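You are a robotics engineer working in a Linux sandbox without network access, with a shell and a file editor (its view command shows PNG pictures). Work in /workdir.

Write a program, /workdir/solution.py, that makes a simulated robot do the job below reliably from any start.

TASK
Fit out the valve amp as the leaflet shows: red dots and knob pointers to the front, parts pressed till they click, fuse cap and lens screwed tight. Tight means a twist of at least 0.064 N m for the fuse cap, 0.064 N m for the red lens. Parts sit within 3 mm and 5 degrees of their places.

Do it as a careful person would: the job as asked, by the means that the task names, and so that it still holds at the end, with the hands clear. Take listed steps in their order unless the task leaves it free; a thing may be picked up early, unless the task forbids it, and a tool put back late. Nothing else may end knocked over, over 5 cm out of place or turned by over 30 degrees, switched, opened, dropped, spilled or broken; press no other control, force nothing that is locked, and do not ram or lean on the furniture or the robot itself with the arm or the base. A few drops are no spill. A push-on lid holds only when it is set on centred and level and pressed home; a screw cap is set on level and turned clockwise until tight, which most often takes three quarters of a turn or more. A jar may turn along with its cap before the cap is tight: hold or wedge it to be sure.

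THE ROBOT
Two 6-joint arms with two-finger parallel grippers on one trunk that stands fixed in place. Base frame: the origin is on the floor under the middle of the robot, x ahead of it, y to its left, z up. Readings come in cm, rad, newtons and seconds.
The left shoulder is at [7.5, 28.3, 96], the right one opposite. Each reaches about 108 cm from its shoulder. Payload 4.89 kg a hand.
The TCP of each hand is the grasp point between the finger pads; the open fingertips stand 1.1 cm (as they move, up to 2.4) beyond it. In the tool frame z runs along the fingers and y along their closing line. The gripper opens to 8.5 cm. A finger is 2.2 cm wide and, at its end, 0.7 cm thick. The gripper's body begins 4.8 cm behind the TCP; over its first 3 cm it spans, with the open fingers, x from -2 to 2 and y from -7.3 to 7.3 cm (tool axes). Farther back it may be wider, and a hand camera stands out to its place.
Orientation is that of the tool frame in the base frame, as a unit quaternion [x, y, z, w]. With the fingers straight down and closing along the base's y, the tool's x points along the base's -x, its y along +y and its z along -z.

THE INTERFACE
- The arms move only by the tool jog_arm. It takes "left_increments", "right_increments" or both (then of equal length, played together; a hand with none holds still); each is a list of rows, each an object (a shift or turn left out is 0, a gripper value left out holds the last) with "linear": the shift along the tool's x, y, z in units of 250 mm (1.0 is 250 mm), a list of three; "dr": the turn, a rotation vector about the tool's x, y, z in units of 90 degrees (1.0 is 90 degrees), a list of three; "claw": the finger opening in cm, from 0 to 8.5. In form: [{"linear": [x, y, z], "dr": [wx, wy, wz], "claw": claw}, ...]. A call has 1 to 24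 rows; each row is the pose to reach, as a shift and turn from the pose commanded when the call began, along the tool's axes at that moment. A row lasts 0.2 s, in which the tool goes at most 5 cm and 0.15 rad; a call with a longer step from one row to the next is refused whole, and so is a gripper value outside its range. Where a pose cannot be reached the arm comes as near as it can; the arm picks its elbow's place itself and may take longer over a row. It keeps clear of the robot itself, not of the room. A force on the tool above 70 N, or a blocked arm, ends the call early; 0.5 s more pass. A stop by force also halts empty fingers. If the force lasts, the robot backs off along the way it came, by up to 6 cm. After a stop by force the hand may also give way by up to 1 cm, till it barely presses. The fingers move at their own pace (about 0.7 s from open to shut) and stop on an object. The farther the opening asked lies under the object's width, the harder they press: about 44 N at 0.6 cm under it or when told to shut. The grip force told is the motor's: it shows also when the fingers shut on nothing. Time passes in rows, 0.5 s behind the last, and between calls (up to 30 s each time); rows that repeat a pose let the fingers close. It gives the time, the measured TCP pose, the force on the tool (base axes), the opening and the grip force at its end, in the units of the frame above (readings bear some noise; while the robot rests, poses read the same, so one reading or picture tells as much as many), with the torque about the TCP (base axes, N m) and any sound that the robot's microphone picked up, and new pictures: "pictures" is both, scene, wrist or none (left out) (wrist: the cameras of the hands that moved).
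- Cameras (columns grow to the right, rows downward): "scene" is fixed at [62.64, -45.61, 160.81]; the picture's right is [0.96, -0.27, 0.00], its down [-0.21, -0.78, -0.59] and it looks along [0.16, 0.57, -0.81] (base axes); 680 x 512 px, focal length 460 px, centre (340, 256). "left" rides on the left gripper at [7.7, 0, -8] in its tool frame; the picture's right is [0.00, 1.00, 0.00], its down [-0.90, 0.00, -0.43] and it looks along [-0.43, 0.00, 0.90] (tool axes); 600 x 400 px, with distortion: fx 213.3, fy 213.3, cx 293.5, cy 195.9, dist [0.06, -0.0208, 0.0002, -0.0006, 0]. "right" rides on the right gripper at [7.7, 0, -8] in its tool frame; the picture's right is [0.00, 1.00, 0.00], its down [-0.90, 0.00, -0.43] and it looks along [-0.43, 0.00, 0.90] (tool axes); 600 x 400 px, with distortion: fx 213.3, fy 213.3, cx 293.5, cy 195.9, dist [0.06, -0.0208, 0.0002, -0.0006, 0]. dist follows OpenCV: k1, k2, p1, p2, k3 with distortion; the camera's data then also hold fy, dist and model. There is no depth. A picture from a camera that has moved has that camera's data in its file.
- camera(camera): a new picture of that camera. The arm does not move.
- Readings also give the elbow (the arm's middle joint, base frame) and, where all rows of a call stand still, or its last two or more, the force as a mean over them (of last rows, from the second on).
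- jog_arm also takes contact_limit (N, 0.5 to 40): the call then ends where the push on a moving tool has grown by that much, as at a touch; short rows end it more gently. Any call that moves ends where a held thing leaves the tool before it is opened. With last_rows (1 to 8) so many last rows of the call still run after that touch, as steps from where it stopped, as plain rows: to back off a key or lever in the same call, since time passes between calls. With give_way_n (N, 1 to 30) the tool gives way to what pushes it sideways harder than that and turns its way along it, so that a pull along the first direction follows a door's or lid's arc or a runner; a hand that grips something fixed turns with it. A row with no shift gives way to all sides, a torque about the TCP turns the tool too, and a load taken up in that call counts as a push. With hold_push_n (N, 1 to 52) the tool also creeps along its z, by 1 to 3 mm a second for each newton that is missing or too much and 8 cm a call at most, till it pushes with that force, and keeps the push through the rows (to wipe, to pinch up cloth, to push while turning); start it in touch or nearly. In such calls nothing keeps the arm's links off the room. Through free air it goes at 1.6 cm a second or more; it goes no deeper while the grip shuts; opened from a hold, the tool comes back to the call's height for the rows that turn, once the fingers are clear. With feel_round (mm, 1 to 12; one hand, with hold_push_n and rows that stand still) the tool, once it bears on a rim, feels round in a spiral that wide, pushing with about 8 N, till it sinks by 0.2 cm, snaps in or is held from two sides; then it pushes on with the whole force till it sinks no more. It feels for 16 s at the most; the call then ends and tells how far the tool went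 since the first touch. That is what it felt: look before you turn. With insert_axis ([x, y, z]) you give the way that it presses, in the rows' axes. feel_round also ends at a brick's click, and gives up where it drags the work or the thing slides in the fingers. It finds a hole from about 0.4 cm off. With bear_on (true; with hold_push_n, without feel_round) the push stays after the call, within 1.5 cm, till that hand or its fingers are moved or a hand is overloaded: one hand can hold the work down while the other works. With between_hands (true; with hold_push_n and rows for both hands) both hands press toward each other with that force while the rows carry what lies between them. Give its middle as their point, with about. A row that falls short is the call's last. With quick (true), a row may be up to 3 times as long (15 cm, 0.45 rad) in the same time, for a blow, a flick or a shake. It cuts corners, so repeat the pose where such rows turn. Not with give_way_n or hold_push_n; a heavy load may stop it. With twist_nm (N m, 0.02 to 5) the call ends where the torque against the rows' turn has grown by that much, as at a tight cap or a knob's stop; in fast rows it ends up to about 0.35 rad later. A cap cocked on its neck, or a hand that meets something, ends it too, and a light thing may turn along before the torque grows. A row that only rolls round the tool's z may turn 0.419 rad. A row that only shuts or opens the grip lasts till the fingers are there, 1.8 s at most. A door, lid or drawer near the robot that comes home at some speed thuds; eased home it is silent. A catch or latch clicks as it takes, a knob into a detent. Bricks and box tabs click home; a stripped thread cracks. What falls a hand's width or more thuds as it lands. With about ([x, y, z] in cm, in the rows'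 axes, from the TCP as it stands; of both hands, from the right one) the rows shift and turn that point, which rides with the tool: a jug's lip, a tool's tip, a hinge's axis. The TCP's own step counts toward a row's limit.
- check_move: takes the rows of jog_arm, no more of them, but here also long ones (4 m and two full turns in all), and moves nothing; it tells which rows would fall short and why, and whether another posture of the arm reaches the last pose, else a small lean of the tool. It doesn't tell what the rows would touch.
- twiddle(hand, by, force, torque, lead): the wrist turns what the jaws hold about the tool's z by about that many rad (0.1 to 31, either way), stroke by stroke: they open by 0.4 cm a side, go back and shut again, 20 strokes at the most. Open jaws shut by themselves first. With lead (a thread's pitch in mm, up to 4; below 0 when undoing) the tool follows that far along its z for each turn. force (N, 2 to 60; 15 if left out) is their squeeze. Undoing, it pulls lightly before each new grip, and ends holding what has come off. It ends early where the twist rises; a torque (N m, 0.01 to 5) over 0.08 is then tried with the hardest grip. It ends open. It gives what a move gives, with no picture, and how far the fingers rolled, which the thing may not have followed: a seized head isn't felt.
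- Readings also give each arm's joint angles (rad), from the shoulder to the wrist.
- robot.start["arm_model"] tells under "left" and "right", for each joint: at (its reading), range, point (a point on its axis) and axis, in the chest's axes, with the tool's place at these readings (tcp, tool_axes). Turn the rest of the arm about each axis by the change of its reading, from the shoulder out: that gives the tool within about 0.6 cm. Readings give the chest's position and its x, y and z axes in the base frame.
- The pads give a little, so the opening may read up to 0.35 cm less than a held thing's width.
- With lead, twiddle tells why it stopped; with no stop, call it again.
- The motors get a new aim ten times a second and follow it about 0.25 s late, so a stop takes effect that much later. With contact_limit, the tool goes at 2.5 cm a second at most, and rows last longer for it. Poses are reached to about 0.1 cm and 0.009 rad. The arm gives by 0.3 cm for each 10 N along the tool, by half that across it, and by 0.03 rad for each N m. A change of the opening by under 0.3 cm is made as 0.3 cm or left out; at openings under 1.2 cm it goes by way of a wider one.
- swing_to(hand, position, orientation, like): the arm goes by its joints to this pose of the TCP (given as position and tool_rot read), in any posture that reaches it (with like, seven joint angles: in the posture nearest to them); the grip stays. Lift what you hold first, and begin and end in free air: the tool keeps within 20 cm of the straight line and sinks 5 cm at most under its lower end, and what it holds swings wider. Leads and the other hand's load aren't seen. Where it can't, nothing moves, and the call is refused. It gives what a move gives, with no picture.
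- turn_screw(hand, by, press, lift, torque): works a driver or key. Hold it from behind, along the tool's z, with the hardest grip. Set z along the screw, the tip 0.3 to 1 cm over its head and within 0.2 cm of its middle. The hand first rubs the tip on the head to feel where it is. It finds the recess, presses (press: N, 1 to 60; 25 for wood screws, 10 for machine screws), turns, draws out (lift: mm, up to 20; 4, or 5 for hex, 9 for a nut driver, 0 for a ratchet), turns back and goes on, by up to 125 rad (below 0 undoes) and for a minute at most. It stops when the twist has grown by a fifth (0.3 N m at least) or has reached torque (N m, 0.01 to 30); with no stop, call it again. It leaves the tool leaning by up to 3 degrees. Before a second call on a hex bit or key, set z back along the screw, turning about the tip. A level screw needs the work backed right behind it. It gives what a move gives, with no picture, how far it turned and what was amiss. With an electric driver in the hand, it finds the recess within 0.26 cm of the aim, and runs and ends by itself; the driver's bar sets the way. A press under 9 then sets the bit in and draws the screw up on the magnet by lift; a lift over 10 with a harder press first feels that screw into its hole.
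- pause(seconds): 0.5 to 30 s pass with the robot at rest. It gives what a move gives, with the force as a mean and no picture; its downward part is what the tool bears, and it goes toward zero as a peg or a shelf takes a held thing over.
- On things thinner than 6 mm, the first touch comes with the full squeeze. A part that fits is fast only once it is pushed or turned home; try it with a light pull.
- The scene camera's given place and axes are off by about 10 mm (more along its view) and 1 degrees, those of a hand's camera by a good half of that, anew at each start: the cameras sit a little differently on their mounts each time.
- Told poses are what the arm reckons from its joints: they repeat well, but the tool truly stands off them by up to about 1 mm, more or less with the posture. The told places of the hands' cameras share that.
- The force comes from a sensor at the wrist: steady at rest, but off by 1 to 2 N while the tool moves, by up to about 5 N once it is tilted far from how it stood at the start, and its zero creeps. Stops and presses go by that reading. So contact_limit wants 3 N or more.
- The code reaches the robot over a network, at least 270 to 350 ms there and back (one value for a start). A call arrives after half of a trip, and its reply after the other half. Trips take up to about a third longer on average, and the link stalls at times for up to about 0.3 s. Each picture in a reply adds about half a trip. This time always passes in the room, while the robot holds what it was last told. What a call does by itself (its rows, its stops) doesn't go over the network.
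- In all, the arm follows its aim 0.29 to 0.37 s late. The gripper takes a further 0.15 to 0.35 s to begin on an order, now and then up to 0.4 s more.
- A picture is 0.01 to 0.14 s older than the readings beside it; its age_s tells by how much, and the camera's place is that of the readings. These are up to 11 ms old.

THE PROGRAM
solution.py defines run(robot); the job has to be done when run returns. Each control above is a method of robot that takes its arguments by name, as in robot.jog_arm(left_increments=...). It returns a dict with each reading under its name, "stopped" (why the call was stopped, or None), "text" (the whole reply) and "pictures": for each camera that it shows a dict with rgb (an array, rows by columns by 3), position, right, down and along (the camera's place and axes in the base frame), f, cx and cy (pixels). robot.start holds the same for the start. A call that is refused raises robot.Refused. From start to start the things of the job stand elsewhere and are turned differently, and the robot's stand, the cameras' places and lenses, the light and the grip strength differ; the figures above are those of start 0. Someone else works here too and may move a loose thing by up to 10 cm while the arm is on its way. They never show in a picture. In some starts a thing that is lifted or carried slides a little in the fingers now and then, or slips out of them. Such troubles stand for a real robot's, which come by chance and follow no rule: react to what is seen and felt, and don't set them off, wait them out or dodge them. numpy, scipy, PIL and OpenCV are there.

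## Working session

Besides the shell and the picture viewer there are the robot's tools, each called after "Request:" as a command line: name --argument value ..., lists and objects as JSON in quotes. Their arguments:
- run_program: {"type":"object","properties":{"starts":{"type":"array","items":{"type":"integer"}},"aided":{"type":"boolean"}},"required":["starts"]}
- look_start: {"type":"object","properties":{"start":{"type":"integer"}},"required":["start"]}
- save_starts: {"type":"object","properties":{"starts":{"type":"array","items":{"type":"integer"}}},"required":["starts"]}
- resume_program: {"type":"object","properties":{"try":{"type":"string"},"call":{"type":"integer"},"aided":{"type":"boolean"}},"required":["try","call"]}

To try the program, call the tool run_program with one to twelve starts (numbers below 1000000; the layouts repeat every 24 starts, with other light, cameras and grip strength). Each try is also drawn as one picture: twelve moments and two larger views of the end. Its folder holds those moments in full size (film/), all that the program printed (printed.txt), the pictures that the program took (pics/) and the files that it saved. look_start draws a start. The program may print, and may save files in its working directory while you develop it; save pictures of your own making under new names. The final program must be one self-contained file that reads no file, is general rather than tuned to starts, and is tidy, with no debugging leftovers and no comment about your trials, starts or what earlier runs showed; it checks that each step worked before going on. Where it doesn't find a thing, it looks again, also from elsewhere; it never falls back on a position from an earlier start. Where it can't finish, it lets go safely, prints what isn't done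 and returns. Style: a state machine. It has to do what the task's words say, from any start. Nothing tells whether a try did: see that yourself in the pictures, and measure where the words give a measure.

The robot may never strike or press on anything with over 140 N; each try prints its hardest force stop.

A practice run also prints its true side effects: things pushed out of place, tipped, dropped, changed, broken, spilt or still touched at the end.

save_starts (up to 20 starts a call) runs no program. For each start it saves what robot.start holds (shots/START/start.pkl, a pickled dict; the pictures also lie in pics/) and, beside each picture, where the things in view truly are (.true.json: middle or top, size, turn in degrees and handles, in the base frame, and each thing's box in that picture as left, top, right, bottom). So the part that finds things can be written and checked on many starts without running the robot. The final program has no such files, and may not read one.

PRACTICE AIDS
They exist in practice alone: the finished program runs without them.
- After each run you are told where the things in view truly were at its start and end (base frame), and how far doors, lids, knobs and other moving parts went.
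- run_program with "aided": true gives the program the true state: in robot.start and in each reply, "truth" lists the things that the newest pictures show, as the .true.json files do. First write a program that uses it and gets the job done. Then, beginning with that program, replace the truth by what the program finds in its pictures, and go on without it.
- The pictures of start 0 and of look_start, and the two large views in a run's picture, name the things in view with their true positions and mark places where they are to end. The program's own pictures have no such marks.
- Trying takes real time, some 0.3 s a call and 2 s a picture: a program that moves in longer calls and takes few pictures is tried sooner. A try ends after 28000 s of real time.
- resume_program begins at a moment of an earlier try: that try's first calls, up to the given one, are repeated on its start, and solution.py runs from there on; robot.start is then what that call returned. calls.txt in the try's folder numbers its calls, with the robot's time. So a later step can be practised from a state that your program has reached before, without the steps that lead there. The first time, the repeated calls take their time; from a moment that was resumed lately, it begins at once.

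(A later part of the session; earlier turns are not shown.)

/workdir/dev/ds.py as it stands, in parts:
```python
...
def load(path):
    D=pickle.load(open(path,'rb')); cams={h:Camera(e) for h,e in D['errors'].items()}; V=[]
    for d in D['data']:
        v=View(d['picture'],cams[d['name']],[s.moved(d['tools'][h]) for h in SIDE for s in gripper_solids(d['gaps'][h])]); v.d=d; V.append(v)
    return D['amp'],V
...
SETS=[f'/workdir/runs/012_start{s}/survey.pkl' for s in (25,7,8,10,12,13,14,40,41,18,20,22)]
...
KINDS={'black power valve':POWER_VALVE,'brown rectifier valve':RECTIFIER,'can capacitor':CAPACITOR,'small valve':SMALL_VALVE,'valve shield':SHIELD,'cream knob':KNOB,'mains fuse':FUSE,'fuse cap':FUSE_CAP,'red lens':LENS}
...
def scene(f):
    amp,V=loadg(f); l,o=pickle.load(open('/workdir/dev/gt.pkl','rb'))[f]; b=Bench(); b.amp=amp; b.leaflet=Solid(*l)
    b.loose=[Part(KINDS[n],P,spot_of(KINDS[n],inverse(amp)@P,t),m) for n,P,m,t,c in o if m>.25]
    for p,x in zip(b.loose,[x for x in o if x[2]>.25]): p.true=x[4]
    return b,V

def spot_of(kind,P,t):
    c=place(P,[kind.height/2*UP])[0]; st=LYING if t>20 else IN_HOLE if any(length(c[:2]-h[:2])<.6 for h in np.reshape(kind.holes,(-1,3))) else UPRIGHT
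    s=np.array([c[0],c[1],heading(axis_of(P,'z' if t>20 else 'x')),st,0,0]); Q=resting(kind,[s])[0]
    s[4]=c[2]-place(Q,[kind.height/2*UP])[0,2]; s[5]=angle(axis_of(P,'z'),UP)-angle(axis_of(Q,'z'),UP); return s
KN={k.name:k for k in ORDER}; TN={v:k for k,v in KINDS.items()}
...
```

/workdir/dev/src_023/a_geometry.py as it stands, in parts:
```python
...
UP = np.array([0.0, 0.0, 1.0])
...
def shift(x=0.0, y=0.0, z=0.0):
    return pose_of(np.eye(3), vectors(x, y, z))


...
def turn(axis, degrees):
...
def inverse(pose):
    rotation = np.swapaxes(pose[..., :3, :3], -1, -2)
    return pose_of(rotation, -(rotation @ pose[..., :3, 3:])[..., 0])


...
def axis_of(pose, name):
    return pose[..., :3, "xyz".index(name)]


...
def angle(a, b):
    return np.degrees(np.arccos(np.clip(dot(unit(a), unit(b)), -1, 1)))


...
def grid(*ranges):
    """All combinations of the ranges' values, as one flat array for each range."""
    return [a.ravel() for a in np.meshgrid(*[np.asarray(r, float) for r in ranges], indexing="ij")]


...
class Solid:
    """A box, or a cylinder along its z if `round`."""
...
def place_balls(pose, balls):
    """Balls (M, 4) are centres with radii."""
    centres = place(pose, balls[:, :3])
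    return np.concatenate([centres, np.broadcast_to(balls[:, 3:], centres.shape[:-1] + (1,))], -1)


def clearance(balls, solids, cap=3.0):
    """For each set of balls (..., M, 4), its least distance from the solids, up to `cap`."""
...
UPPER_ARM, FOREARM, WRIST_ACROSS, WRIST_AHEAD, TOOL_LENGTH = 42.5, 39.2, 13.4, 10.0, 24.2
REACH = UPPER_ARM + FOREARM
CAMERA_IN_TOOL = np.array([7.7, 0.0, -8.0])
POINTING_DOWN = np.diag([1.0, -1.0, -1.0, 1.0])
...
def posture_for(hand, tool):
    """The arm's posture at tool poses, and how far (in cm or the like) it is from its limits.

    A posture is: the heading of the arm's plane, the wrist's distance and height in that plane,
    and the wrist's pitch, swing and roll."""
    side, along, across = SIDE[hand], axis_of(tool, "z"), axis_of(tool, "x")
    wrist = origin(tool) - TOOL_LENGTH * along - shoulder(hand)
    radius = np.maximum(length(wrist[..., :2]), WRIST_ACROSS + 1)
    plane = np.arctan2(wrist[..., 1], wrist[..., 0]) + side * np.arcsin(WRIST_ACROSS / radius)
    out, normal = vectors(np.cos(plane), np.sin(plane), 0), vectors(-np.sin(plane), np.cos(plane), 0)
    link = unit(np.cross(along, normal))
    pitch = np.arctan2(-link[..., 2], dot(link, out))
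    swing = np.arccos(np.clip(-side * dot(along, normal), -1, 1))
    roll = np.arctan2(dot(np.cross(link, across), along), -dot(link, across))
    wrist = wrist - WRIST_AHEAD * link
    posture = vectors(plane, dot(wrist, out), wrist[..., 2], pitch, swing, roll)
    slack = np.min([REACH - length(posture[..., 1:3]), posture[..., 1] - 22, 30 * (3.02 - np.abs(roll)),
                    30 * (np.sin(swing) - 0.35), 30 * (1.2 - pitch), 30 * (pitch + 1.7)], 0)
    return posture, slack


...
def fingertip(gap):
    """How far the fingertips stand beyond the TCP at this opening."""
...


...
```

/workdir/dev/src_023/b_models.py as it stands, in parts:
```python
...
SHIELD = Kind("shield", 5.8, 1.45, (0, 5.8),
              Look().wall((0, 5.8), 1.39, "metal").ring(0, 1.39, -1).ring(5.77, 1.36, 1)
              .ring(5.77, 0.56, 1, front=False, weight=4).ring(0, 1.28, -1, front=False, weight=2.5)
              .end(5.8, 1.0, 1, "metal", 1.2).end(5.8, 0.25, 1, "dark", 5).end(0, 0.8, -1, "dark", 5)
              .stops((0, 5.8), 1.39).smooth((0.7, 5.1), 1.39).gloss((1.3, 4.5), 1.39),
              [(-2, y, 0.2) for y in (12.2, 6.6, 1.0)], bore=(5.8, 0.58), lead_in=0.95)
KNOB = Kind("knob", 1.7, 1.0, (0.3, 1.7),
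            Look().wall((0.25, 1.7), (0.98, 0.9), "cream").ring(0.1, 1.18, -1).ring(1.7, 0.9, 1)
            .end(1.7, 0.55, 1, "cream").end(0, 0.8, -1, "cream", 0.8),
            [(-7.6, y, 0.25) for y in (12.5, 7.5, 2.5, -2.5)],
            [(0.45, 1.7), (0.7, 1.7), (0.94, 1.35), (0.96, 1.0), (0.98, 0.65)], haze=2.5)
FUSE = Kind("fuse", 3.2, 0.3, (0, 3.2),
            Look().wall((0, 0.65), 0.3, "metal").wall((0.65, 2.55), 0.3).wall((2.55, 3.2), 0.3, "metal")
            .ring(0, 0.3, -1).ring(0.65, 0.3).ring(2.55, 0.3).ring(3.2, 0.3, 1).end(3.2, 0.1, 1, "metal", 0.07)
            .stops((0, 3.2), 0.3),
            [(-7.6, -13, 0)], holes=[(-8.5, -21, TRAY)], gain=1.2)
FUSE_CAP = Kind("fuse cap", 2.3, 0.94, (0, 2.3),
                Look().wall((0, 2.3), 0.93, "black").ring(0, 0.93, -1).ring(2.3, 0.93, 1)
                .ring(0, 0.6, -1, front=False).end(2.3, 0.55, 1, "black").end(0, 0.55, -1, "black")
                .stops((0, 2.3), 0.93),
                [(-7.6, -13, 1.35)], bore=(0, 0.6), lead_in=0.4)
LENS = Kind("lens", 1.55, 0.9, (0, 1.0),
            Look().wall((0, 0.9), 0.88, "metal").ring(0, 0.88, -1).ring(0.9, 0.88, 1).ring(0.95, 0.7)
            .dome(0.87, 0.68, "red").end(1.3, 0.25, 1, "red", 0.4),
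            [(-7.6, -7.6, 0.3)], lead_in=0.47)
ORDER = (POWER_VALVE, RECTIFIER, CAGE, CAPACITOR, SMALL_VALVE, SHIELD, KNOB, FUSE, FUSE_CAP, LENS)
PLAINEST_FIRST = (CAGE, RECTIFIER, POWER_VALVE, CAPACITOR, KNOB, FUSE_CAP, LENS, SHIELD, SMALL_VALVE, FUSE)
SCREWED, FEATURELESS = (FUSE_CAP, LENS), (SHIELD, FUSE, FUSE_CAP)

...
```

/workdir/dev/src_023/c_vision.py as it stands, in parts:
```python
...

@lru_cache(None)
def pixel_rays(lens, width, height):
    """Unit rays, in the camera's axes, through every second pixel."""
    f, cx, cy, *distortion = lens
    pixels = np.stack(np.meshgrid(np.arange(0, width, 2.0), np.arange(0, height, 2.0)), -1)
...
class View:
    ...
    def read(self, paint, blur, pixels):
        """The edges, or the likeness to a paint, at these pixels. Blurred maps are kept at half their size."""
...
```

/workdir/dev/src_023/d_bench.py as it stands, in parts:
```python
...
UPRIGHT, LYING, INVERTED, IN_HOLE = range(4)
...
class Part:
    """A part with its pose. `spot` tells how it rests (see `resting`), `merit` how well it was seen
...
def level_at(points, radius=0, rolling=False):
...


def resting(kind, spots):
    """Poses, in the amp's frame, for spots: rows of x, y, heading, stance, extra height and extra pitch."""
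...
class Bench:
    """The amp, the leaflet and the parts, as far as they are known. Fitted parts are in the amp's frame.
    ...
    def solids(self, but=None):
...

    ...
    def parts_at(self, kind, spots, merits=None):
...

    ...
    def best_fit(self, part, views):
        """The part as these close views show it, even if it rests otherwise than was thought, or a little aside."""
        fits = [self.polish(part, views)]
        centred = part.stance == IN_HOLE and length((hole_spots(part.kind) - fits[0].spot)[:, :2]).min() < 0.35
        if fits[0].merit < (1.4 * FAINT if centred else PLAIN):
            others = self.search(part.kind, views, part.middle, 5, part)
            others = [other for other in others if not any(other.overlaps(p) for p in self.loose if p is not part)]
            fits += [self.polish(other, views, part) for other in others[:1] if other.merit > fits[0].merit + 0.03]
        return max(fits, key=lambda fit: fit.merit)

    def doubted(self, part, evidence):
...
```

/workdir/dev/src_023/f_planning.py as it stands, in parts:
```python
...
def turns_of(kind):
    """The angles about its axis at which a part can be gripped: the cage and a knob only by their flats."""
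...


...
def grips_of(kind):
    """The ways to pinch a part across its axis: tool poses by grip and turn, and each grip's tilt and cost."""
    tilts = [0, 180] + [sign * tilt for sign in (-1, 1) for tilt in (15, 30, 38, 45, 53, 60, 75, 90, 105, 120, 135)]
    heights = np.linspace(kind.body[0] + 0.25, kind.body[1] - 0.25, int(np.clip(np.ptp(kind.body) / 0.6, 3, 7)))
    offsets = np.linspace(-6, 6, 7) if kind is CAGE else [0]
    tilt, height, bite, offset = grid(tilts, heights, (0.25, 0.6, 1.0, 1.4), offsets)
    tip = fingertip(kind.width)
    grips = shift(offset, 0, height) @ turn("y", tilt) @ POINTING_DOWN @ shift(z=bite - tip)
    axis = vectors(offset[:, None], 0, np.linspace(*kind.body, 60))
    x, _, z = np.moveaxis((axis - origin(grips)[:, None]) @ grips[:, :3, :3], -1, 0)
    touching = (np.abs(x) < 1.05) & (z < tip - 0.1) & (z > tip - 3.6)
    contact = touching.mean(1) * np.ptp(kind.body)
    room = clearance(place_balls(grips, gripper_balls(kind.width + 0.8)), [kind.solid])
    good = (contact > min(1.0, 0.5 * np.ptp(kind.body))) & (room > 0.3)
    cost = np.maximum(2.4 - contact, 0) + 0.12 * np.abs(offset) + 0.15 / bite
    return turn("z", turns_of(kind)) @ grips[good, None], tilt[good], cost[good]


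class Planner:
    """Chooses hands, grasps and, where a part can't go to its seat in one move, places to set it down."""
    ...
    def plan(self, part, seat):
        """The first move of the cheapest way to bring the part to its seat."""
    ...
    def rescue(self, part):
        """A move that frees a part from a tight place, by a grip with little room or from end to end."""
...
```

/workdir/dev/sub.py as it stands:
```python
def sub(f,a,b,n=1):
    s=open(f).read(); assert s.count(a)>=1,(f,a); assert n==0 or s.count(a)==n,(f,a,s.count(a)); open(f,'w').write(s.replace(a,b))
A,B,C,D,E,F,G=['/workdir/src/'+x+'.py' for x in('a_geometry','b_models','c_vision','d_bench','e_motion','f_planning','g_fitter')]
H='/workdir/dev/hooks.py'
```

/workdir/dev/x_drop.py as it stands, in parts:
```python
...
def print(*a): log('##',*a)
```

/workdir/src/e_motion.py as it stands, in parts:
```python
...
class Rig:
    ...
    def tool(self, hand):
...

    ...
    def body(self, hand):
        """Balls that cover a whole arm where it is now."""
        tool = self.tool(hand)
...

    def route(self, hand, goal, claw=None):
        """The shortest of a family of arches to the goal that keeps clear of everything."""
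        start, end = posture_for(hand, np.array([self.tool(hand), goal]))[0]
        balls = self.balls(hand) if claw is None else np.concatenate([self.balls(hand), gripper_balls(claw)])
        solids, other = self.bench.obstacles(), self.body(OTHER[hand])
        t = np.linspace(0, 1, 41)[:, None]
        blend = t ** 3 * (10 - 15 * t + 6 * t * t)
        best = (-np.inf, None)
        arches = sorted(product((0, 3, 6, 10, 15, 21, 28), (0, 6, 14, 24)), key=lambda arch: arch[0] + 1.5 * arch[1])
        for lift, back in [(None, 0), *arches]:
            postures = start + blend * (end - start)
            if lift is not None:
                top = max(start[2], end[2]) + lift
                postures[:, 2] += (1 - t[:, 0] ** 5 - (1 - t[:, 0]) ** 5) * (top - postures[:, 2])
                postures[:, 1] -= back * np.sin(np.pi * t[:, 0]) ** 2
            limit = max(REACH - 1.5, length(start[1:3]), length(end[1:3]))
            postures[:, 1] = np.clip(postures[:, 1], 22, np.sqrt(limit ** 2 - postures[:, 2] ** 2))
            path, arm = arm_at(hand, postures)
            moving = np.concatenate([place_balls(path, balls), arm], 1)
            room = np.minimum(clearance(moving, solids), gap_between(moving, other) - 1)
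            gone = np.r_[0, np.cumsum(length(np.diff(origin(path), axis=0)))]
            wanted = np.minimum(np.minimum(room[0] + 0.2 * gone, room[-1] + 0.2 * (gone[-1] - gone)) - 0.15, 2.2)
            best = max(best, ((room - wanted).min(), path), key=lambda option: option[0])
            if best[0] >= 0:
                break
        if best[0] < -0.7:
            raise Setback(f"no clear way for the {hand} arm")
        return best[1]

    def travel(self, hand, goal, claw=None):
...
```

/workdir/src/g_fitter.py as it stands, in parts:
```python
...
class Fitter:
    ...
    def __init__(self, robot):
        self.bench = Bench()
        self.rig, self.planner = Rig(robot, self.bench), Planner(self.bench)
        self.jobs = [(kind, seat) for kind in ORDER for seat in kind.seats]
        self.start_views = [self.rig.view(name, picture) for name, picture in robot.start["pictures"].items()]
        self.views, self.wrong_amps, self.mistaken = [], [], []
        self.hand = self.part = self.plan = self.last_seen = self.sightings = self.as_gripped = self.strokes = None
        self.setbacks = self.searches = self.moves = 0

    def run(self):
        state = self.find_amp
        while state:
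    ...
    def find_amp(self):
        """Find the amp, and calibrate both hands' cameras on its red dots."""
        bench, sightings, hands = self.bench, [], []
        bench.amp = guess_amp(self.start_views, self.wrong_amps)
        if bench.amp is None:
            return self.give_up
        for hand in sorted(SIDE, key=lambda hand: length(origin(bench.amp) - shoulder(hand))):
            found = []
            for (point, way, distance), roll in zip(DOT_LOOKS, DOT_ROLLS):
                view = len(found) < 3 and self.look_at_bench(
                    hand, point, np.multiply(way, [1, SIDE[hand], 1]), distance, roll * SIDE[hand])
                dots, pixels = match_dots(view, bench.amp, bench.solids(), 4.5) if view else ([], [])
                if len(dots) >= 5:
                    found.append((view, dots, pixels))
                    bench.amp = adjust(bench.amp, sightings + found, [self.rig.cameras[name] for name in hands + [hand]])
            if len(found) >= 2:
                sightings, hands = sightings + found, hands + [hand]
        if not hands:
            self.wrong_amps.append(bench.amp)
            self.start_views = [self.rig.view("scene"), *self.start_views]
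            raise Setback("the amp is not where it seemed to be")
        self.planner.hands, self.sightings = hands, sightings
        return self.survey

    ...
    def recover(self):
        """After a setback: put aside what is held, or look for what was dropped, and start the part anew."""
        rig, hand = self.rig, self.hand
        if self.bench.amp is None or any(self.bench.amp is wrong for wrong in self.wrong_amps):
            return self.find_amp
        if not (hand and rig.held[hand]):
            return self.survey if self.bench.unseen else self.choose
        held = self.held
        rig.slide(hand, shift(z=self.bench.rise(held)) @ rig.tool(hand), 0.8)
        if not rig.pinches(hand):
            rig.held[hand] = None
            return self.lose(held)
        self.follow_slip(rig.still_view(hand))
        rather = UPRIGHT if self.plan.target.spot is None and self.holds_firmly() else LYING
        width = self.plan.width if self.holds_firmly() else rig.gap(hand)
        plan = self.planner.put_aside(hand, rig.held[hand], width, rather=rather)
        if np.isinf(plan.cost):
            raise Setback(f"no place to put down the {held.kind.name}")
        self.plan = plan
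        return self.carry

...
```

```bash
cd /workdir && python - <<'E'
exec(open('dev/sub.py').read())
sub(E,'''            postures = start + blend * (end - start)
            if lift''','''            postures = start + blend * (end - start)
            nearest = np.minimum(postures[:, 1], NEAREST)
            if lift''')
sub(E,'np.clip(postures[:, 1], 22, np.sqrt','np.clip(postures[:, 1], nearest, np.sqrt')
sub(E,'''        return best[1]
''','''        return np.concatenate([[self.tool(hand)], best[1][1:]])
''')
sub(A,'REACH = UPPER_ARM + FOREARM','NEAREST, REACH = 22.0, UPPER_ARM + FOREARM')
sub(A,'posture[..., 1] - 22,','posture[..., 1] - NEAREST,')
sub(G,'''        self.setbacks = self.searches = self.moves = 0

''','''        self.setbacks = self.searches = self.moves = 0
        self.amp_found = False

''')
sub(G,'self.planner.hands, self.sightings = hands, sightings','self.planner.hands, self.sightings, self.amp_found = hands, sightings, True')
sub(G,'if self.bench.amp is None or any(self.bench.amp is wrong for wrong in self.wrong_amps):','if not self.amp_found:')
E
grep -h "##" runs/02[0-3]_*/log.txt | grep -v fitted | sed 's/^ *[0-9]* //' | sort | uniq -c | sort -rn | head -40
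```

```text
     14 ## pick: touched something at the shield
     12 ## pick: missed the shield
     11 ## pick: the shield does not show at its place
     10 ## the shield is no longer where it was
     10 ## the capacitor has slid in the fingers
     10 ## inspect: can't see the mark on the capacitor
      9 ## take_stock: can't find a shield
      9 ## inspect: no way to move the power valve
      6 ## pick: touched something at the small valve
      5 ## take_stock: can't find a cage
      4 ## the shield has slid in the fingers
      3 ## the capacitor is no longer where it was
      3 ## not done: shield, knob, knob, knob, knob, fuse, fuse cap, lens
      3 ## enter: the capacitor catches on something
      2 ## pick: the small valve does not show at its place
      2 ## pick: the capacitor does not show at its place
      2 ## inspect: the right arm did not get through: None
      1 ## the small valve is no longer where it was
      1 ## the lens is no longer where it was
      1 ## the cage is no longer where it was
      1 ## take_stock: can't get a look at the capacitor
      1 ## press_on_top: the shield does not click home
      1 ## press_on_top: the capacitor does not click home
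      1 ## pick: the knob does not show at its place
      1 ## not done: power valve, power valve, rectifier, cage, capacitor, capacitor, small valve, small valve, small valve, shield, shield, shield, knob, knob, knob, knob, fuse, fuse cap, lens
      1 ## not done: capacitor, capacitor, small valve, small valve, small valve, shield, shield, shield, knob, knob, knob, knob, fuse, fuse cap, lens
      1 ## not done: cage, capacitor, capacitor, small valve, small valve, small valve, shield, shield, shield, knob, knob, knob, knob, fuse, fuse cap, lens
      1 ## line_up: the shield does not sit right in the fingers
      1 ## line_up: the mark on the small valve does not show at its place
      1 ## lift: the shield has slipped out
      1 ## lift: the capacitor has slipped out
      1 ## inspect: the right arm did not get through: stopped in row 3 (right hand): the force on the tool passed its limit at 81 N (the readings are from after the stop); the commanded pose is now the measured one
      1 ## inspect: the right arm did not get through: stopped in row 3 (right hand): the force on the tool passed its limit at 72 N (the readings are from after the stop); the commanded pose is now the measured one
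      1 ## inspect: no way to move the shield
      1 ## enter: the shield catches on something
      1 ## carry: the right arm did not get through: stopped in row 7 (right hand): the held thing left the tool; the commanded pose is now the measured one
      1 ## carry: the right arm did not get through: stopped in row 6 (right hand): the held thing left the tool; the commanded pose is now the measured one
      1 ## carry: the right arm did not get through: stopped in row 20 (right hand): the held thing left the tool; the commanded pose is now the measured one
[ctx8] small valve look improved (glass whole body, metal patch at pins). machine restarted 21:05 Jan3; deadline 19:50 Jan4
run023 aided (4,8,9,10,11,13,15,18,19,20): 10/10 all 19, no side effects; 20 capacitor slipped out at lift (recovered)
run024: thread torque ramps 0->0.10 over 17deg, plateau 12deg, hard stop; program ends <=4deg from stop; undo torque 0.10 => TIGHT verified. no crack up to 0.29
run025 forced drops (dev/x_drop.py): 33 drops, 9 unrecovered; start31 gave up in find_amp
```

```bash
cd /workdir && for s in 25 41 39; do echo == $s; grep -n "DROP\|SKIP" runs/025_start$s/log.txt; done; awk '/DROP knob/{p=1} p{print} /SKIP/{if(p)exit}' runs/025_start41/log.txt | cut -c1-170 | head -40
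```

```text
== 25
83: 880 DROP small valve [-8.02 28.56  3.99] tilt0
117:1332 DROP shield [  9.2  -31.65   2.71] tilt91
136:1537 DROP shield [ -2.67 -31.07   4.44] tilt90
172:1938 DROP knob [-3.59 -4.86 12.14] tilt0
207:2324 SKIP knob
215:2403 DROP fuse cap [ -3.67 -23.29   9.29] tilt0
== 41
14: 198 DROP power valve [ 7.13 33.84 13.98] tilt0
63: 661 DROP capacitor [-0.11 31.8   2.25] tilt0
135:1362 DROP shield [-5.05 13.02 12.13] tilt0
172:1685 DROP knob [ -1.   -12.63  22.31] tilt1
196:1991 SKIP knob
229:2331 DROP lens [ -3.56 -29.35   8.12] tilt0
== 39
46: 510 DROP capacitor [-1.5  37.88  4.11] tilt42
64: 822 SKIP capacitor
77: 916 DROP small valve [-3.44 21.36 14.48] tilt0
161:1729 DROP fuse [ -7.61 -14.07   6.61] tilt0
196:2116 SKIP fuse
199:2158 DROP fuse cap [ -7.22 -13.95   6.49] tilt0
1685 DROP knob [ -1.   -12.63  22.31] tilt1
1686    call F [ 0.4 -1.  -0.3] M0.030 gap 2.48 over21.20 thud None
1688 ## carry: dropped
1690 ## the knob is no longer where it was
1745   exam l 5 knob [ 3.7  1.2  0.7  1.  -0.   1.7] m0.51 ERR[11.25 -1.27  0.25] tilt0 yaw-179.2
1745   stock fus48 len42 fus26 kno51
1786   exam l 6 knob [  3.9   1.6 181.5   1.   -0.1  -3.5] m0.49 ERR[11.39 -0.86  0.08] tilt0 yaw-178.5
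1786 ## inspect: no way to move the knob
1814   exam l 6 knob [  3.9   2.2 357.    1.    0.   -0.6] m0.37 ERR[11.39 -0.21 -0.12] tilt0 yaw177.1
1814 ## inspect: no way to move the knob
1845   exam l 6 knob [  3.9   2.3 539.2   1.    0.1   9.2] m0.38 ERR[11.44 -0.11 -0.11] tilt0 yaw179.3
1845 ## inspect: no way to move the knob
1866   exam l 3 knob [  4.    2.3 719.2   1.    0.2  -1.5] m0.31 ERR[11.46 -0.15 -0.01] tilt0 yaw179.3
1866 ## inspect: no way to move the knob
1880   exam l 3 knob [  3.7   2.5 720.    1.    0.2 -19.3] m0.41 ERR[11.19  0.08  0.05] tilt0 yaw180.0
1880 ## inspect: no way to move the knob
1901   exam l 4 knob [  4.1   2.3 898.5   1.    0.3   3.1] m0.26 ERR[11.58 -0.1   0.11] tilt0 yaw178.5
1901 ## inspect: no way to move the knob
1936   exam l 6 knob [  3.9   2.2 900.8   1.    0.    7. ] m0.51 ERR[11.43 -0.25 -0.09] tilt0 yaw-179.1
1936 ## inspect: no way to move the knob
1977   exam l 6 knob [ 8.7  1.2 -0.2  1.   0.1  1.6] m0.36 ERR[16.18 -1.27 -0.12] tilt0 yaw-0.2
1977 ## inspect: no way to move the knob
1991   exam l 3 knob [ 7.7  1.9  0.6  1.  -0.1 -2.5] m0.49 ERR[15.26 -0.49 -0.24] tilt0 yaw0.6
1991 ## inspect: no way to move the knob
1991 SKIP knob
```

```bash
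cd /workdir && sed -n 161,197p runs/025_start39/log.txt | cut -c1-170; echo; grep -n "DROP\|SKIP" runs/025_start{24,28,43}/log.txt
```

```text
1729 DROP fuse [ -7.61 -14.07   6.61] tilt0
1732 ## carry: dropped
1734 ## the fuse is no longer where it was
1768   exam r 3 fuse [ -9.9 -24.7   1.4   1.   -0.    4.4] m0.24 ERR[ 0.52 -6.05 -0.03] tilt90
1768   stock fus58 len45 fus24
1785   exam r 3 fuse [-10.1 -24.6   1.8   1.   -0.    4.8] m0.23 ERR[ 0.3  -6.02 -0.05] tilt90
1785   plan 5.8 left tilt95 lean0 tip1.3 w 0.6 -> [ -2.5  23.  270.    1.    0.    0. ]
1811 ## pick: missed the fuse
1835   exam r 3 fuse [-10.1 -24.7   2.5   1.   -0.1   4. ] m0.24 ERR[ 0.37 -6.04 -0.13] tilt90
1835 ## inspect: no way to move the fuse
1854   exam r 3 fuse [-10.  -24.6   0.9   1.   -0.1   2.1] m0.21 ERR[ 0.44 -6.02 -0.11] tilt90
1854   plan 7.1 right tilt92 lean0 tip0.6 w 0.6 -> [-10.  22.  90.   1.   0.   0.]
1873 ## pick: missed the fuse
1891   exam r 3 fuse [-10.  -24.6   2.1   1.   -0.1   3.3] m0.21 ERR[ 0.4  -6.01 -0.15] tilt90
1891   plan 7.5 right tilt93 lean0 tip0.7 w 0.6 -> [-10.  22.  90.   1.   0.   0.]
1901    call 7 F [-0.3  0.2  2.4] M0.030 gap 1.12   the force on the tool change
1904 ## pick: touched something at the fuse
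1921   exam r 3 fuse [-10.1 -24.6   2.    1.   -0.1   1.8] m0.25 ERR[ 0.38 -6.03 -0.1 ] tilt90
1921 ## inspect: no way to move the fuse
1941   exam r 3 fuse [ -9.9 -24.7   2.    1.   -0.    3.7] m0.23 ERR[ 0.5  -6.04 -0.05] tilt90
1941   plan 5.8 right tilt94 lean0 tip0.9 w 0.6 -> [-10.  22.  90.   1.   0.   0.]
1961 ## pick: missed the fuse
1961 ## the fuse is no longer where it was
1997   exam r 3 fuse [-10.1 -18.4 297.    1.   -0.1   4. ] m0.25 ERR[ 0.35  0.27 -0.06] tilt90
1997   stock fus58 len45 fus25
2016   exam r 3 fuse [-10.2 -18.4 293.7   1.   -0.1   5.2] m0.27 ERR[ 0.22  0.25 -0.09] tilt90
2016 ## inspect: no way to move the fuse
2036   exam r 3 fuse [-10.2 -18.5 292.    1.   -0.    6.2] m0.26 ERR[0.2  0.15 0.07] tilt90
2036   plan 5.9 left tilt89 lean0 tip1.8 w 0.6 -> [ -2.5  30.  270.    1.    0.    0. ]
2071   held ERR[ 0.02 -0.19 -0.1 ] tilt88
2078    call 4.5 F [ 0.8 -0.6  1. ] M0.020 gap 0.6 over-0.03  the force on the tool change
2099   exam l 3 fuse [ -3.   30.2 271.6   1.   -0.    3.9] m0.33 ERR[-0.02  0.01  0.01] tilt90
2099 ## inspect: no way to move the fuse
2116   exam l 3 fuse [ -3.   30.3 272.6   1.    0.    6.6] m0.34 ERR[-0.03  0.1   0.1 ] tilt90
2116 ## inspect: no way to move the fuse
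2116 SKIP fuse
2131   exam r 2 fuse cap [ -2.9 -25.3   0.    0.   -0.1   0. ] m0.58 

runs/025_start24/log.txt:7: 164 DROP power valve [ 5.92 11.73  9.15] tilt1
runs/025_start24/log.txt:45: 819 SKIP power valve
runs/025_start24/log.txt:49: 850 DROP rectifier [ 6.34  8.17 20.32] tilt0
runs/025_start24/log.txt:67:1149 SKIP rectifier
runs/025_start24/log.txt:100:1554 DROP capacitor [-0.25 25.52  2.14] tilt79
runs/025_start24/log.txt:145:1947 DROP small valve [-3.62 15.55 14.6 ] tilt0
runs/025_start24/log.txt:162:2112 DROP shield [ -8.78 -20.84  11.99] tilt0
runs/025_start24/log.txt:285:4018 SKIP shield
runs/025_start28/log.txt:92: 936 DROP small valve [-2.08  1.06  8.46] tilt0
runs/025_start28/log.txt:127:1468 SKIP small valve
runs/025_start28/log.txt:149:1765 DROP shield [ 18.45 -25.09   8.76] tilt90
runs/025_start28/log.txt:180:2068 DROP knob [ -2.65 -16.82   9.77] tilt0
runs/025_start28/log.txt:217:2415 DROP fuse cap [ -3.08 -25.29   3.53] tilt0
runs/025_start43/log.txt:24: 313 DROP rectifier [ 7.18 12.09 20.41] tilt0
runs/025_start43/log.txt:39: 560 SKIP rectifier
runs/025_start43/log.txt:131:1512 DROP shield [ 1.12  0.5  17.81] tilt0
runs/025_start43/log.txt:200:2222 DROP fuse cap [ -6.74 -15.05   7.57] tilt0
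```

```bash
cd /workdir && cat dev/plantest.py; ls dev; grep -h -A12 "DROP fuse \[" runs/025*/log.txt | cut -c1-150 | head -60
```

```text
exec(open('dev/ds.py').read())
from multiprocessing import Pool
class FakeRig(Rig):
    def __init__(s,b,tools):
        class R: start={}
        Rig.__init__(s,R,b)
        for h in SIDE: s.setp(h,tools[h]); s.readings[h+'_finger_gap']=8.5
    def setp(s,h,T): s.readings[h+'_tool_rot']=Rotation.from_matrix(T[:3,:3]).as_quat(); s.readings[h+'_position']=origin(T)
    def fly(s,h,g,c=None):
        try: s.route(h,g,c)
        except Setback: s.bad.append(s.tag+h[0])
        s.setp(h,g)
def job(f):
    b,V=scene(f); b.unseen=None; T=truths(V); out=[]; pl=Planner(b); t0=time.time()
    m0=__import__('resource').getrusage(0).ru_maxrss//1024
    rig=FakeRig(b,V[-1].d['tools']); rig.bad=[]; rig.tag='0'
    for p in b.loose:
        if p.kind.mark and p.stance!=LYING:
            t=[t for t in T if np.allclose(t['centre'],p.true)][0]; p.pose=p.pose@turn('z',t['yaw']-90-heading(axis_of(p.pose,'x'))); p.marked=True
    for kind in ORDER:
        for s in kind.seats:
            seat=b.seat(kind,s); C=[p for p in b.loose if p.kind is kind]
            p=max(C,key=lambda p:np.isfinite(pl.strains(p,p)).mean()); txt=kind.name[:3]+' '
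            for k in range(4):
                P=pl.plan(p,seat)
                if np.isinf(P.cost): P=pl.rescue(p); txt+='RESCUE'
                if np.isinf(P.cost): txt+='FAIL'; break
                txt+='%s%d'%(P.hand[0],round(angle(axis_of(P.grasp,'z'),-UP)))+('(%.0f)'%P.cost if P.cost>6 and k==0 else '')
                h=P.hand; rig.bad=[]; tool=p.pose@P.grasp; rig.tag='!pick'; rig.readings[h+'_finger_gap']=P.width+1.4
                rig.travel(h,tool@shift(z=-BACK_OFF),P.width+1.4); rise=b.rise(p,p); b.loose.remove(p); rig.readings[h+'_finger_gap']=P.width
                rig.held[h]=replace(p,pose=inverse(P.grasp)); rig.setp(h,shift(z=rise)@tool); rig.tag='!carry'
                rig.travel(h,shift(z=b.rise(P.target))@P.target.pose@P.grasp); rig.held[h]=None; rig.setp(h,P.target.pose@P.grasp@shift(z=-BACK_OFF)); txt+=''.join(rig.bad)
                b.loose.append(p)
                if P.target.spot is None: break
                txt+='>%s%.0f,%.0f>'%('ULIH'[int(P.target.stance)],*P.target.spot[:2])
                b.loose.remove(p); p=P.target; p.marked=bool(kind.mark) and p.stance!=LYING; b.loose.append(p)
            b.loose.remove(p); b.fitted.append(Part(kind,inverse(b.amp)@seat.pose))
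            if '>' in txt or 'FAIL' in txt or '(' in txt or '!' in txt or not txt.endswith(('l0','r0')): out.append(txt)
    return f[-18:-11]+' %.0fs %dMB>%dMB '%(time.time()-t0,m0,__import__('resource').getrusage(0).ru_maxrss//1024)+' | '.join(out)
with Pool(2) as p:
    for r in p.imap(job,[SETS[int(i)] for i in sys.argv[1:]]): print(r,flush=True)
amps.py
ba0.py
cal0.pkl
det.py
ds.py
e1.py
e2.py
e3.py
e4.py
e5.py
e6.py
flat.py
groups.pkl
groups.py
gt.pkl
gt.py
heldm.py
hooks.py
learn.py
lib0.py
m1.py
markeval.py
marks.pkl
marks.py
mock.py
mont.py
paint.py
plantest.py
recal.py
routes.py
shields.py
shields2.py
showdet.py
slipeval.py
slips.pkl
slips.py
slips2.py
slips3.py
src_023
stock.py
sub.py
sv.py
svd.py
sveval.py
svset.pkl
svset.py
svt.py
t1.py
x_drop.py
x_screw.py
x_survey.py
x_truthheld.py
x_tw.py
x_undo.py
yaws.py
1577 DROP fuse [ -8.43 -20.9    2.29] tilt0
1580 ## carry: dropped
1582 ## the fuse is no longer where it was
1600   stock fus56 len42 fus21
1611   exam r 2 fuse [ -8.4 -21.  180.    3.    0.    0. ] m0.25 ERR[-0.    0.09 -0.  ] tilt0
1611   plan 3.2 right tilt0 lean0 tip2.0 w 0.6 -> None
1637   held ERR[-0.05 -0.01  0.01] tilt0
1644    call 4.5 F [-0.2 -0.3  0.6] M0.000 gap 0.64 over-0.01  the force on the tool change
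1648 ## fuse fitted
1660   exam r 2 fuse cap [ -2.9 -25.4   0.    0.   -0.1   0. ] m0.56 
1660   plan 2.2 right tilt0 lean0 tip0.6 w 1.88 -> None
1683 DROP fuse cap [ -7.14 -13.94   7.22] tilt0
1685    call F [-0.3 -0.3  0.3] M0.020 gap 2.37 over4.73 thud None
--
1729 DROP fuse [ -7.61 -14.07   6.61] tilt0
1732 ## carry: dropped
1734 ## the fuse is no longer where it was
1768   exam r 3 fuse [ -9.9 -24.7   1.4   1.   -0.    4.4] m0.24 ERR[ 0.52 -6.05 -0.03] tilt90
1768   stock fus58 len45 fus24
1785   exam r 3 fuse [-10.1 -24.6   1.8   1.   -0.    4.8] m0.23 ERR[ 0.3  -6.02 -0.05] tilt90
1785   plan 5.8 left tilt95 lean0 tip1.3 w 0.6 -> [ -2.5  23.  270.    1.    0.    0. ]
1811 ## pick: missed the fuse
1835   exam r 3 fuse [-10.1 -24.7   2.5   1.   -0.1   4. ] m0.24 ERR[ 0.37 -6.04 -0.13] tilt90
1835 ## inspect: no way to move the fuse
1854   exam r 3 fuse [-10.  -24.6   0.9   1.   -0.1   2.1] m0.21 ERR[ 0.44 -6.02 -0.11] tilt90
1854   plan 7.1 right tilt92 lean0 tip0.6 w 0.6 -> [-10.  22.  90.   1.   0.   0.]
1873 ## pick: missed the fuse
--
1596 DROP fuse [ -8.38 -20.93   2.22] tilt0
1599 ## carry: dropped
1600 ## the fuse is no longer where it was
1617   stock fus54 len42 fus21
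1628   exam r 2 fuse [ -8.4 -21.  180.    3.    0.    0. ] m0.37 ERR[0.02 0.04 0.01] tilt0
1628   plan 4.2 right tilt15 lean15 tip2.0 w 0.6 -> None
1646   held ERR[0.05 0.03 0.03] tilt1
1653    call 4.5 F [-0.4  0.5 -0.1] M0.010 gap 0.65 over1.39  the force on the tool change
1664    press 1@1.14 1@0.71 1@0.42 4@0.11 12@0.10 1@0.11 
1668 ## fuse fitted
1677   exam r 2 fuse cap [ -2.9 -25.4   0.    0.   -0.    0. ] m0.44 
1677   plan 2.7 right tilt0 lean0 tip0.6 w 1.88 -> None
1705   held 
```

```bash
cd /workdir && cat > dev/deadends.py <<'E'
exec(open('dev/ds.py').read())
from multiprocessing import Pool
SC={}
def job(a):
    name,stance,seed=a; kind=KN[name]; rng=np.random.default_rng(seed); f=SETS[seed%len(SETS)]
    amp=pickle.load(open(f,'rb'))['amp']; l,o=pickle.load(open('/workdir/dev/gt.pkl','rb'))[f]; b=Bench(); b.amp=amp; b.leaflet=Solid(*l)
    b.loose=[Part(KINDS[n],P,spot_of(KINDS[n],inverse(amp)@P,t),m) for n,P,m,t,c in o if m>.25]; b.unseen=None; pl=Planner(b)
    i=rng.integers(len(kind.seats))
    for k in ORDER:
        for j,s in enumerate(k.seats):
            C=[p for p in b.loose if p.kind is k]
            if C: b.loose.remove(C[0])
            if k is kind and j==i: break
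            b.fitted.append(Part(k,inverse(amp)@b.seat(k,s).pose))
        if k is kind: break
    seat=b.seat(kind,kind.seats[i])
    while True:
        spot=np.array([rng.uniform(-16,16),rng.uniform(-40,42),rng.uniform(0,360),stance,rng.normal()*.05,rng.normal()*3*(stance==LYING)]); p=b.parts_at(kind,spot[None])[0]
        if clearance(p.balls,b.solids())>-.2 and np.ptp(level_at(place_balls(inverse(amp),p.balls)))<.1: break
    b.loose.append(p); txt='%.0f,%.0f,%.0f '%tuple(spot[:3]); t0=time.time()
    for k in range(7):
        p.marked=bool(kind.mark) and p.stance in(UPRIGHT,IN_HOLE)
        P=pl.plan(p,seat)
        if np.isinf(P.cost): P=pl.rescue(p); txt+='R'
        if np.isinf(P.cost): break
        txt+='%s%d'%(P.hand[0],round(angle(axis_of(P.grasp,'z'),-UP)))
        if P.target.spot is None: return k+1,txt
        txt+='>%s>'%('ULIH'[int(P.target.stance)])
        b.loose.remove(p); p=P.target; b.loose.append(p)
    return 0,txt
N=int(sys.argv[1])
with Pool(2) as p:
    for a in sys.argv[2:]:
        name,st=a.split(':')
        for s in st:
            R=p.map(job,[(name,'ULI'.index(s),i) for i in range(N)])
            print(name,s,''.join(str(r[0]) for r in R),'|',*[r[1]+' |' for r in R if not r[0]][:5],'OK',*[r[1]+' |' for r in R if r[0]][:2],flush=True)
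E
export OMP_NUM_THREADS=1; time timeout 570 python dev/deadends.py 6 fuse:L lens:LI "fuse cap:LI" knob:LI
```

```text
fuse L 000000 | 4,-18,15 Rr90>L>Rr90>L>Rr90>L>Rr90>L>Rr90>L>Rr90>L>Rr90>L> | -1,-29,145 Rr90>L>Rr90>L>Rr90>L>Rr90>L>Rr90>L>Rr90>L>Rr90>L> | 7,-25,20 Rr90>L>Rr90>L>Rr90>L>Rr90>L>Rr90>L>Rr90>L>Rr90>L> | -13,-21,288 R | 14,2,351 R | OK
lens L 033203 | 4,-18,15 R | 14,2,351 R | OK -1,-29,145 l75>L>l38>U>r0 | -8,-16,293 l90>L>l38>U>l0 |
lens I 333043 | 15,-17,233 R | OK 4,-18,15 r120>L>l45>U>l0 | -1,-29,145 l120>L>l38>U>r0 |
fuse cap L 433403 | 14,2,351 R | OK 4,-18,15 Rr90>L>l90>L>l53>U>l0 | -1,-29,145 Rr90>L>r53>U>l0 |
fuse cap I 333033 | 15,-17,233 R | OK 4,-18,15 r135>L>l45>U>r0 | -1,-29,145 r120>L>l53>U>l0 |
knob L 332333 | OK -7,-37,6 l90>L>l53>U>l0 | 14,-28,342 r90>L>l53>U>l0 |
knob I 003003 | -7,-37,6 R | 14,-28,342 R | -8,26,210 R | 10,-26,314 R | OK -6,27,33 l135>L>l60>U>l0 | -3,-36,18 l135>L>l53>U>l0 |
real	2m10.714s
user	3m54.903s
sys	0m1.445s
```

```bash
cd /workdir && export OMP_NUM_THREADS=1; time timeout 570 python dev/deadends.py 8 shield:LI "small valve:L" capacitor:LI rectifier:L "power valve:L"
```

```text
shield L 22212221 | OK -7,-37,6 r60>U>l0 | 1,-13,284 Rr90>L>r38 |
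shield I 22222222 | OK -7,-37,6 l135>L>l45 | 14,-28,342 r120>L>r38 |
small valve L 20223232 | 1,-13,284 R | OK -7,-37,6 r60>H>l0 | -10,-35,99 l60>H>l0 |
capacitor L 42423332 | OK -7,-37,6 r90>L>r90>L>l45>H>l0 | 4,24,221 l53>H>l0 |
capacitor I 43333333 | OK -7,-37,6 r120>L>r90>L>l45>H>l0 | 14,-28,342 r135>L>r45>H>l0 |
rectifier L 32233232 | OK 15,6,93 Rl85>L>l45>H>l0 | -16,13,259 l53>H>l0 |
power valve L 22332332 | OK 16,40,247 l45>H>l0 | 4,24,221 l53>H>l0 |
real	4m10.320s
user	7m44.392s
sys	0m6.226s
```

```bash
cd /workdir && python - <<'E'
exec(open('dev/sub.py').read())
sub(B,'SCREWED, FEATURELESS = (FUSE_CAP, LENS), (SHIELD, FUSE, FUSE_CAP)','SCREWED, FEATURELESS, TINY = (FUSE_CAP, LENS), (SHIELD, FUSE, FUSE_CAP), (KNOB, FUSE, FUSE_CAP, LENS)')
sub(F,'''    return turn("z", turns_of(kind)) @ grips[good, None], tilt[good], cost[good]
''','''    return grips[good], tilt[good], cost[good]


def corner_grips(kind):
    """Grips by the fingers' corners alone, which reach a tiny part where it lies on the ground."""
    tilt, height = grid([sign * tilt for sign in (-1, 1) for tilt in (38, 45, 90, 127, 135, 142)],
                        np.linspace(kind.body[0] + 0.4, kind.body[1] - 0.4, 4))
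    side, corner = np.sign(tilt), np.where(np.abs(tilt) > 90, -1.1, 1.1)
    grips = (shift(-0.7 * kind.radius * side, 0, height) @ turn("y", tilt) @ POINTING_DOWN
             @ shift(corner * side, 0, -fingertip(kind.width)))
    return grips, tilt, np.full(len(tilt), 6.0)


@lru_cache(None)
def grips_of(kind):
    """The ways to pinch a part across its axis: tool poses by grip and turn, and each grip's tilt and cost."""
    grips, tilt, cost = map(np.concatenate, zip(pad_grips(kind), *[corner_grips(kind)] * (kind in TINY)))
    return turn("z", turns_of(kind)) @ grips[:, None], tilt, cost
''')
sub(F,'''@lru_cache(None)
def grips_of(kind):
    """The ways to pinch a part across its axis: tool poses by grip and turn, and each grip's tilt and cost."""
    tilts''','''def pad_grips(kind):
    """Grips that have a good length of the part between the fingers' pads."""
    tilts''')
sub(D,'''        return max(fits, key=lambda fit: fit.merit)
''','''        return self.grounded(max(fits, key=lambda fit: fit.merit))

    def grounded(self, part):
        """A tiny part that has fallen over lies flat on the ground, unless the pictures clearly say otherwise."""
        rise, pitch = np.abs(part.spot[4:])
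        if part.kind in TINY and part.stance in (LYING, INVERTED) and rise < 0.2 and pitch < 8:
            spot = np.r_[part.spot[:4], 0, 0]
            return replace(part, spot=spot, pose=self.amp @ resting(part.kind, [spot])[0])
        return part
''')
sub('dev/deadends.py',"p=b.parts_at(kind,spot[None])[0]","p=b.grounded(b.parts_at(kind,spot[None])[0])")
E
export OMP_NUM_THREADS=1; time timeout 570 python dev/deadends.py 12 fuse:L lens:LI  knob:I
```

```text
fuse L 022002022222 | 4,-18,15 Rr90>L>Rr90>L>Rr90>L>Rr90>L>Rr90>L>Rr90>L>Rr90>L> | -13,-21,288 R | 14,2,351 R | 1,-12,133 R | OK -1,-29,145 r90>L>l45 | 7,-25,20 r90>L>r38 |
lens L 033203023303 | 4,-18,15 R | 14,2,351 R | 1,-12,133 R | 15,-23,298 R | OK -1,-29,145 l75>L>l38>U>r0 | -8,-16,293 l90>L>l38>U>l0 |
lens I 333403030300 | 14,2,351 R | 1,-12,133 R | -6,41,115 R | 15,-23,298 R | 14,-34,47 R | OK 4,-18,15 r120>L>l45>U>l0 | -1,-29,145 l120>L>l38>U>r0 |
knob I 004000000400 | -7,-37,6 R | 14,-28,342 R | -8,26,210 R | 10,-26,314 R | -3,-36,18 R | OK -6,27,33 Rr130>L>l90>L>l53>U>l0 | -7,9,280 Rl150>L>l90>L>l53>U>l0 |
real	1m46.399s
user	3m15.233s
sys	0m1.362s
```

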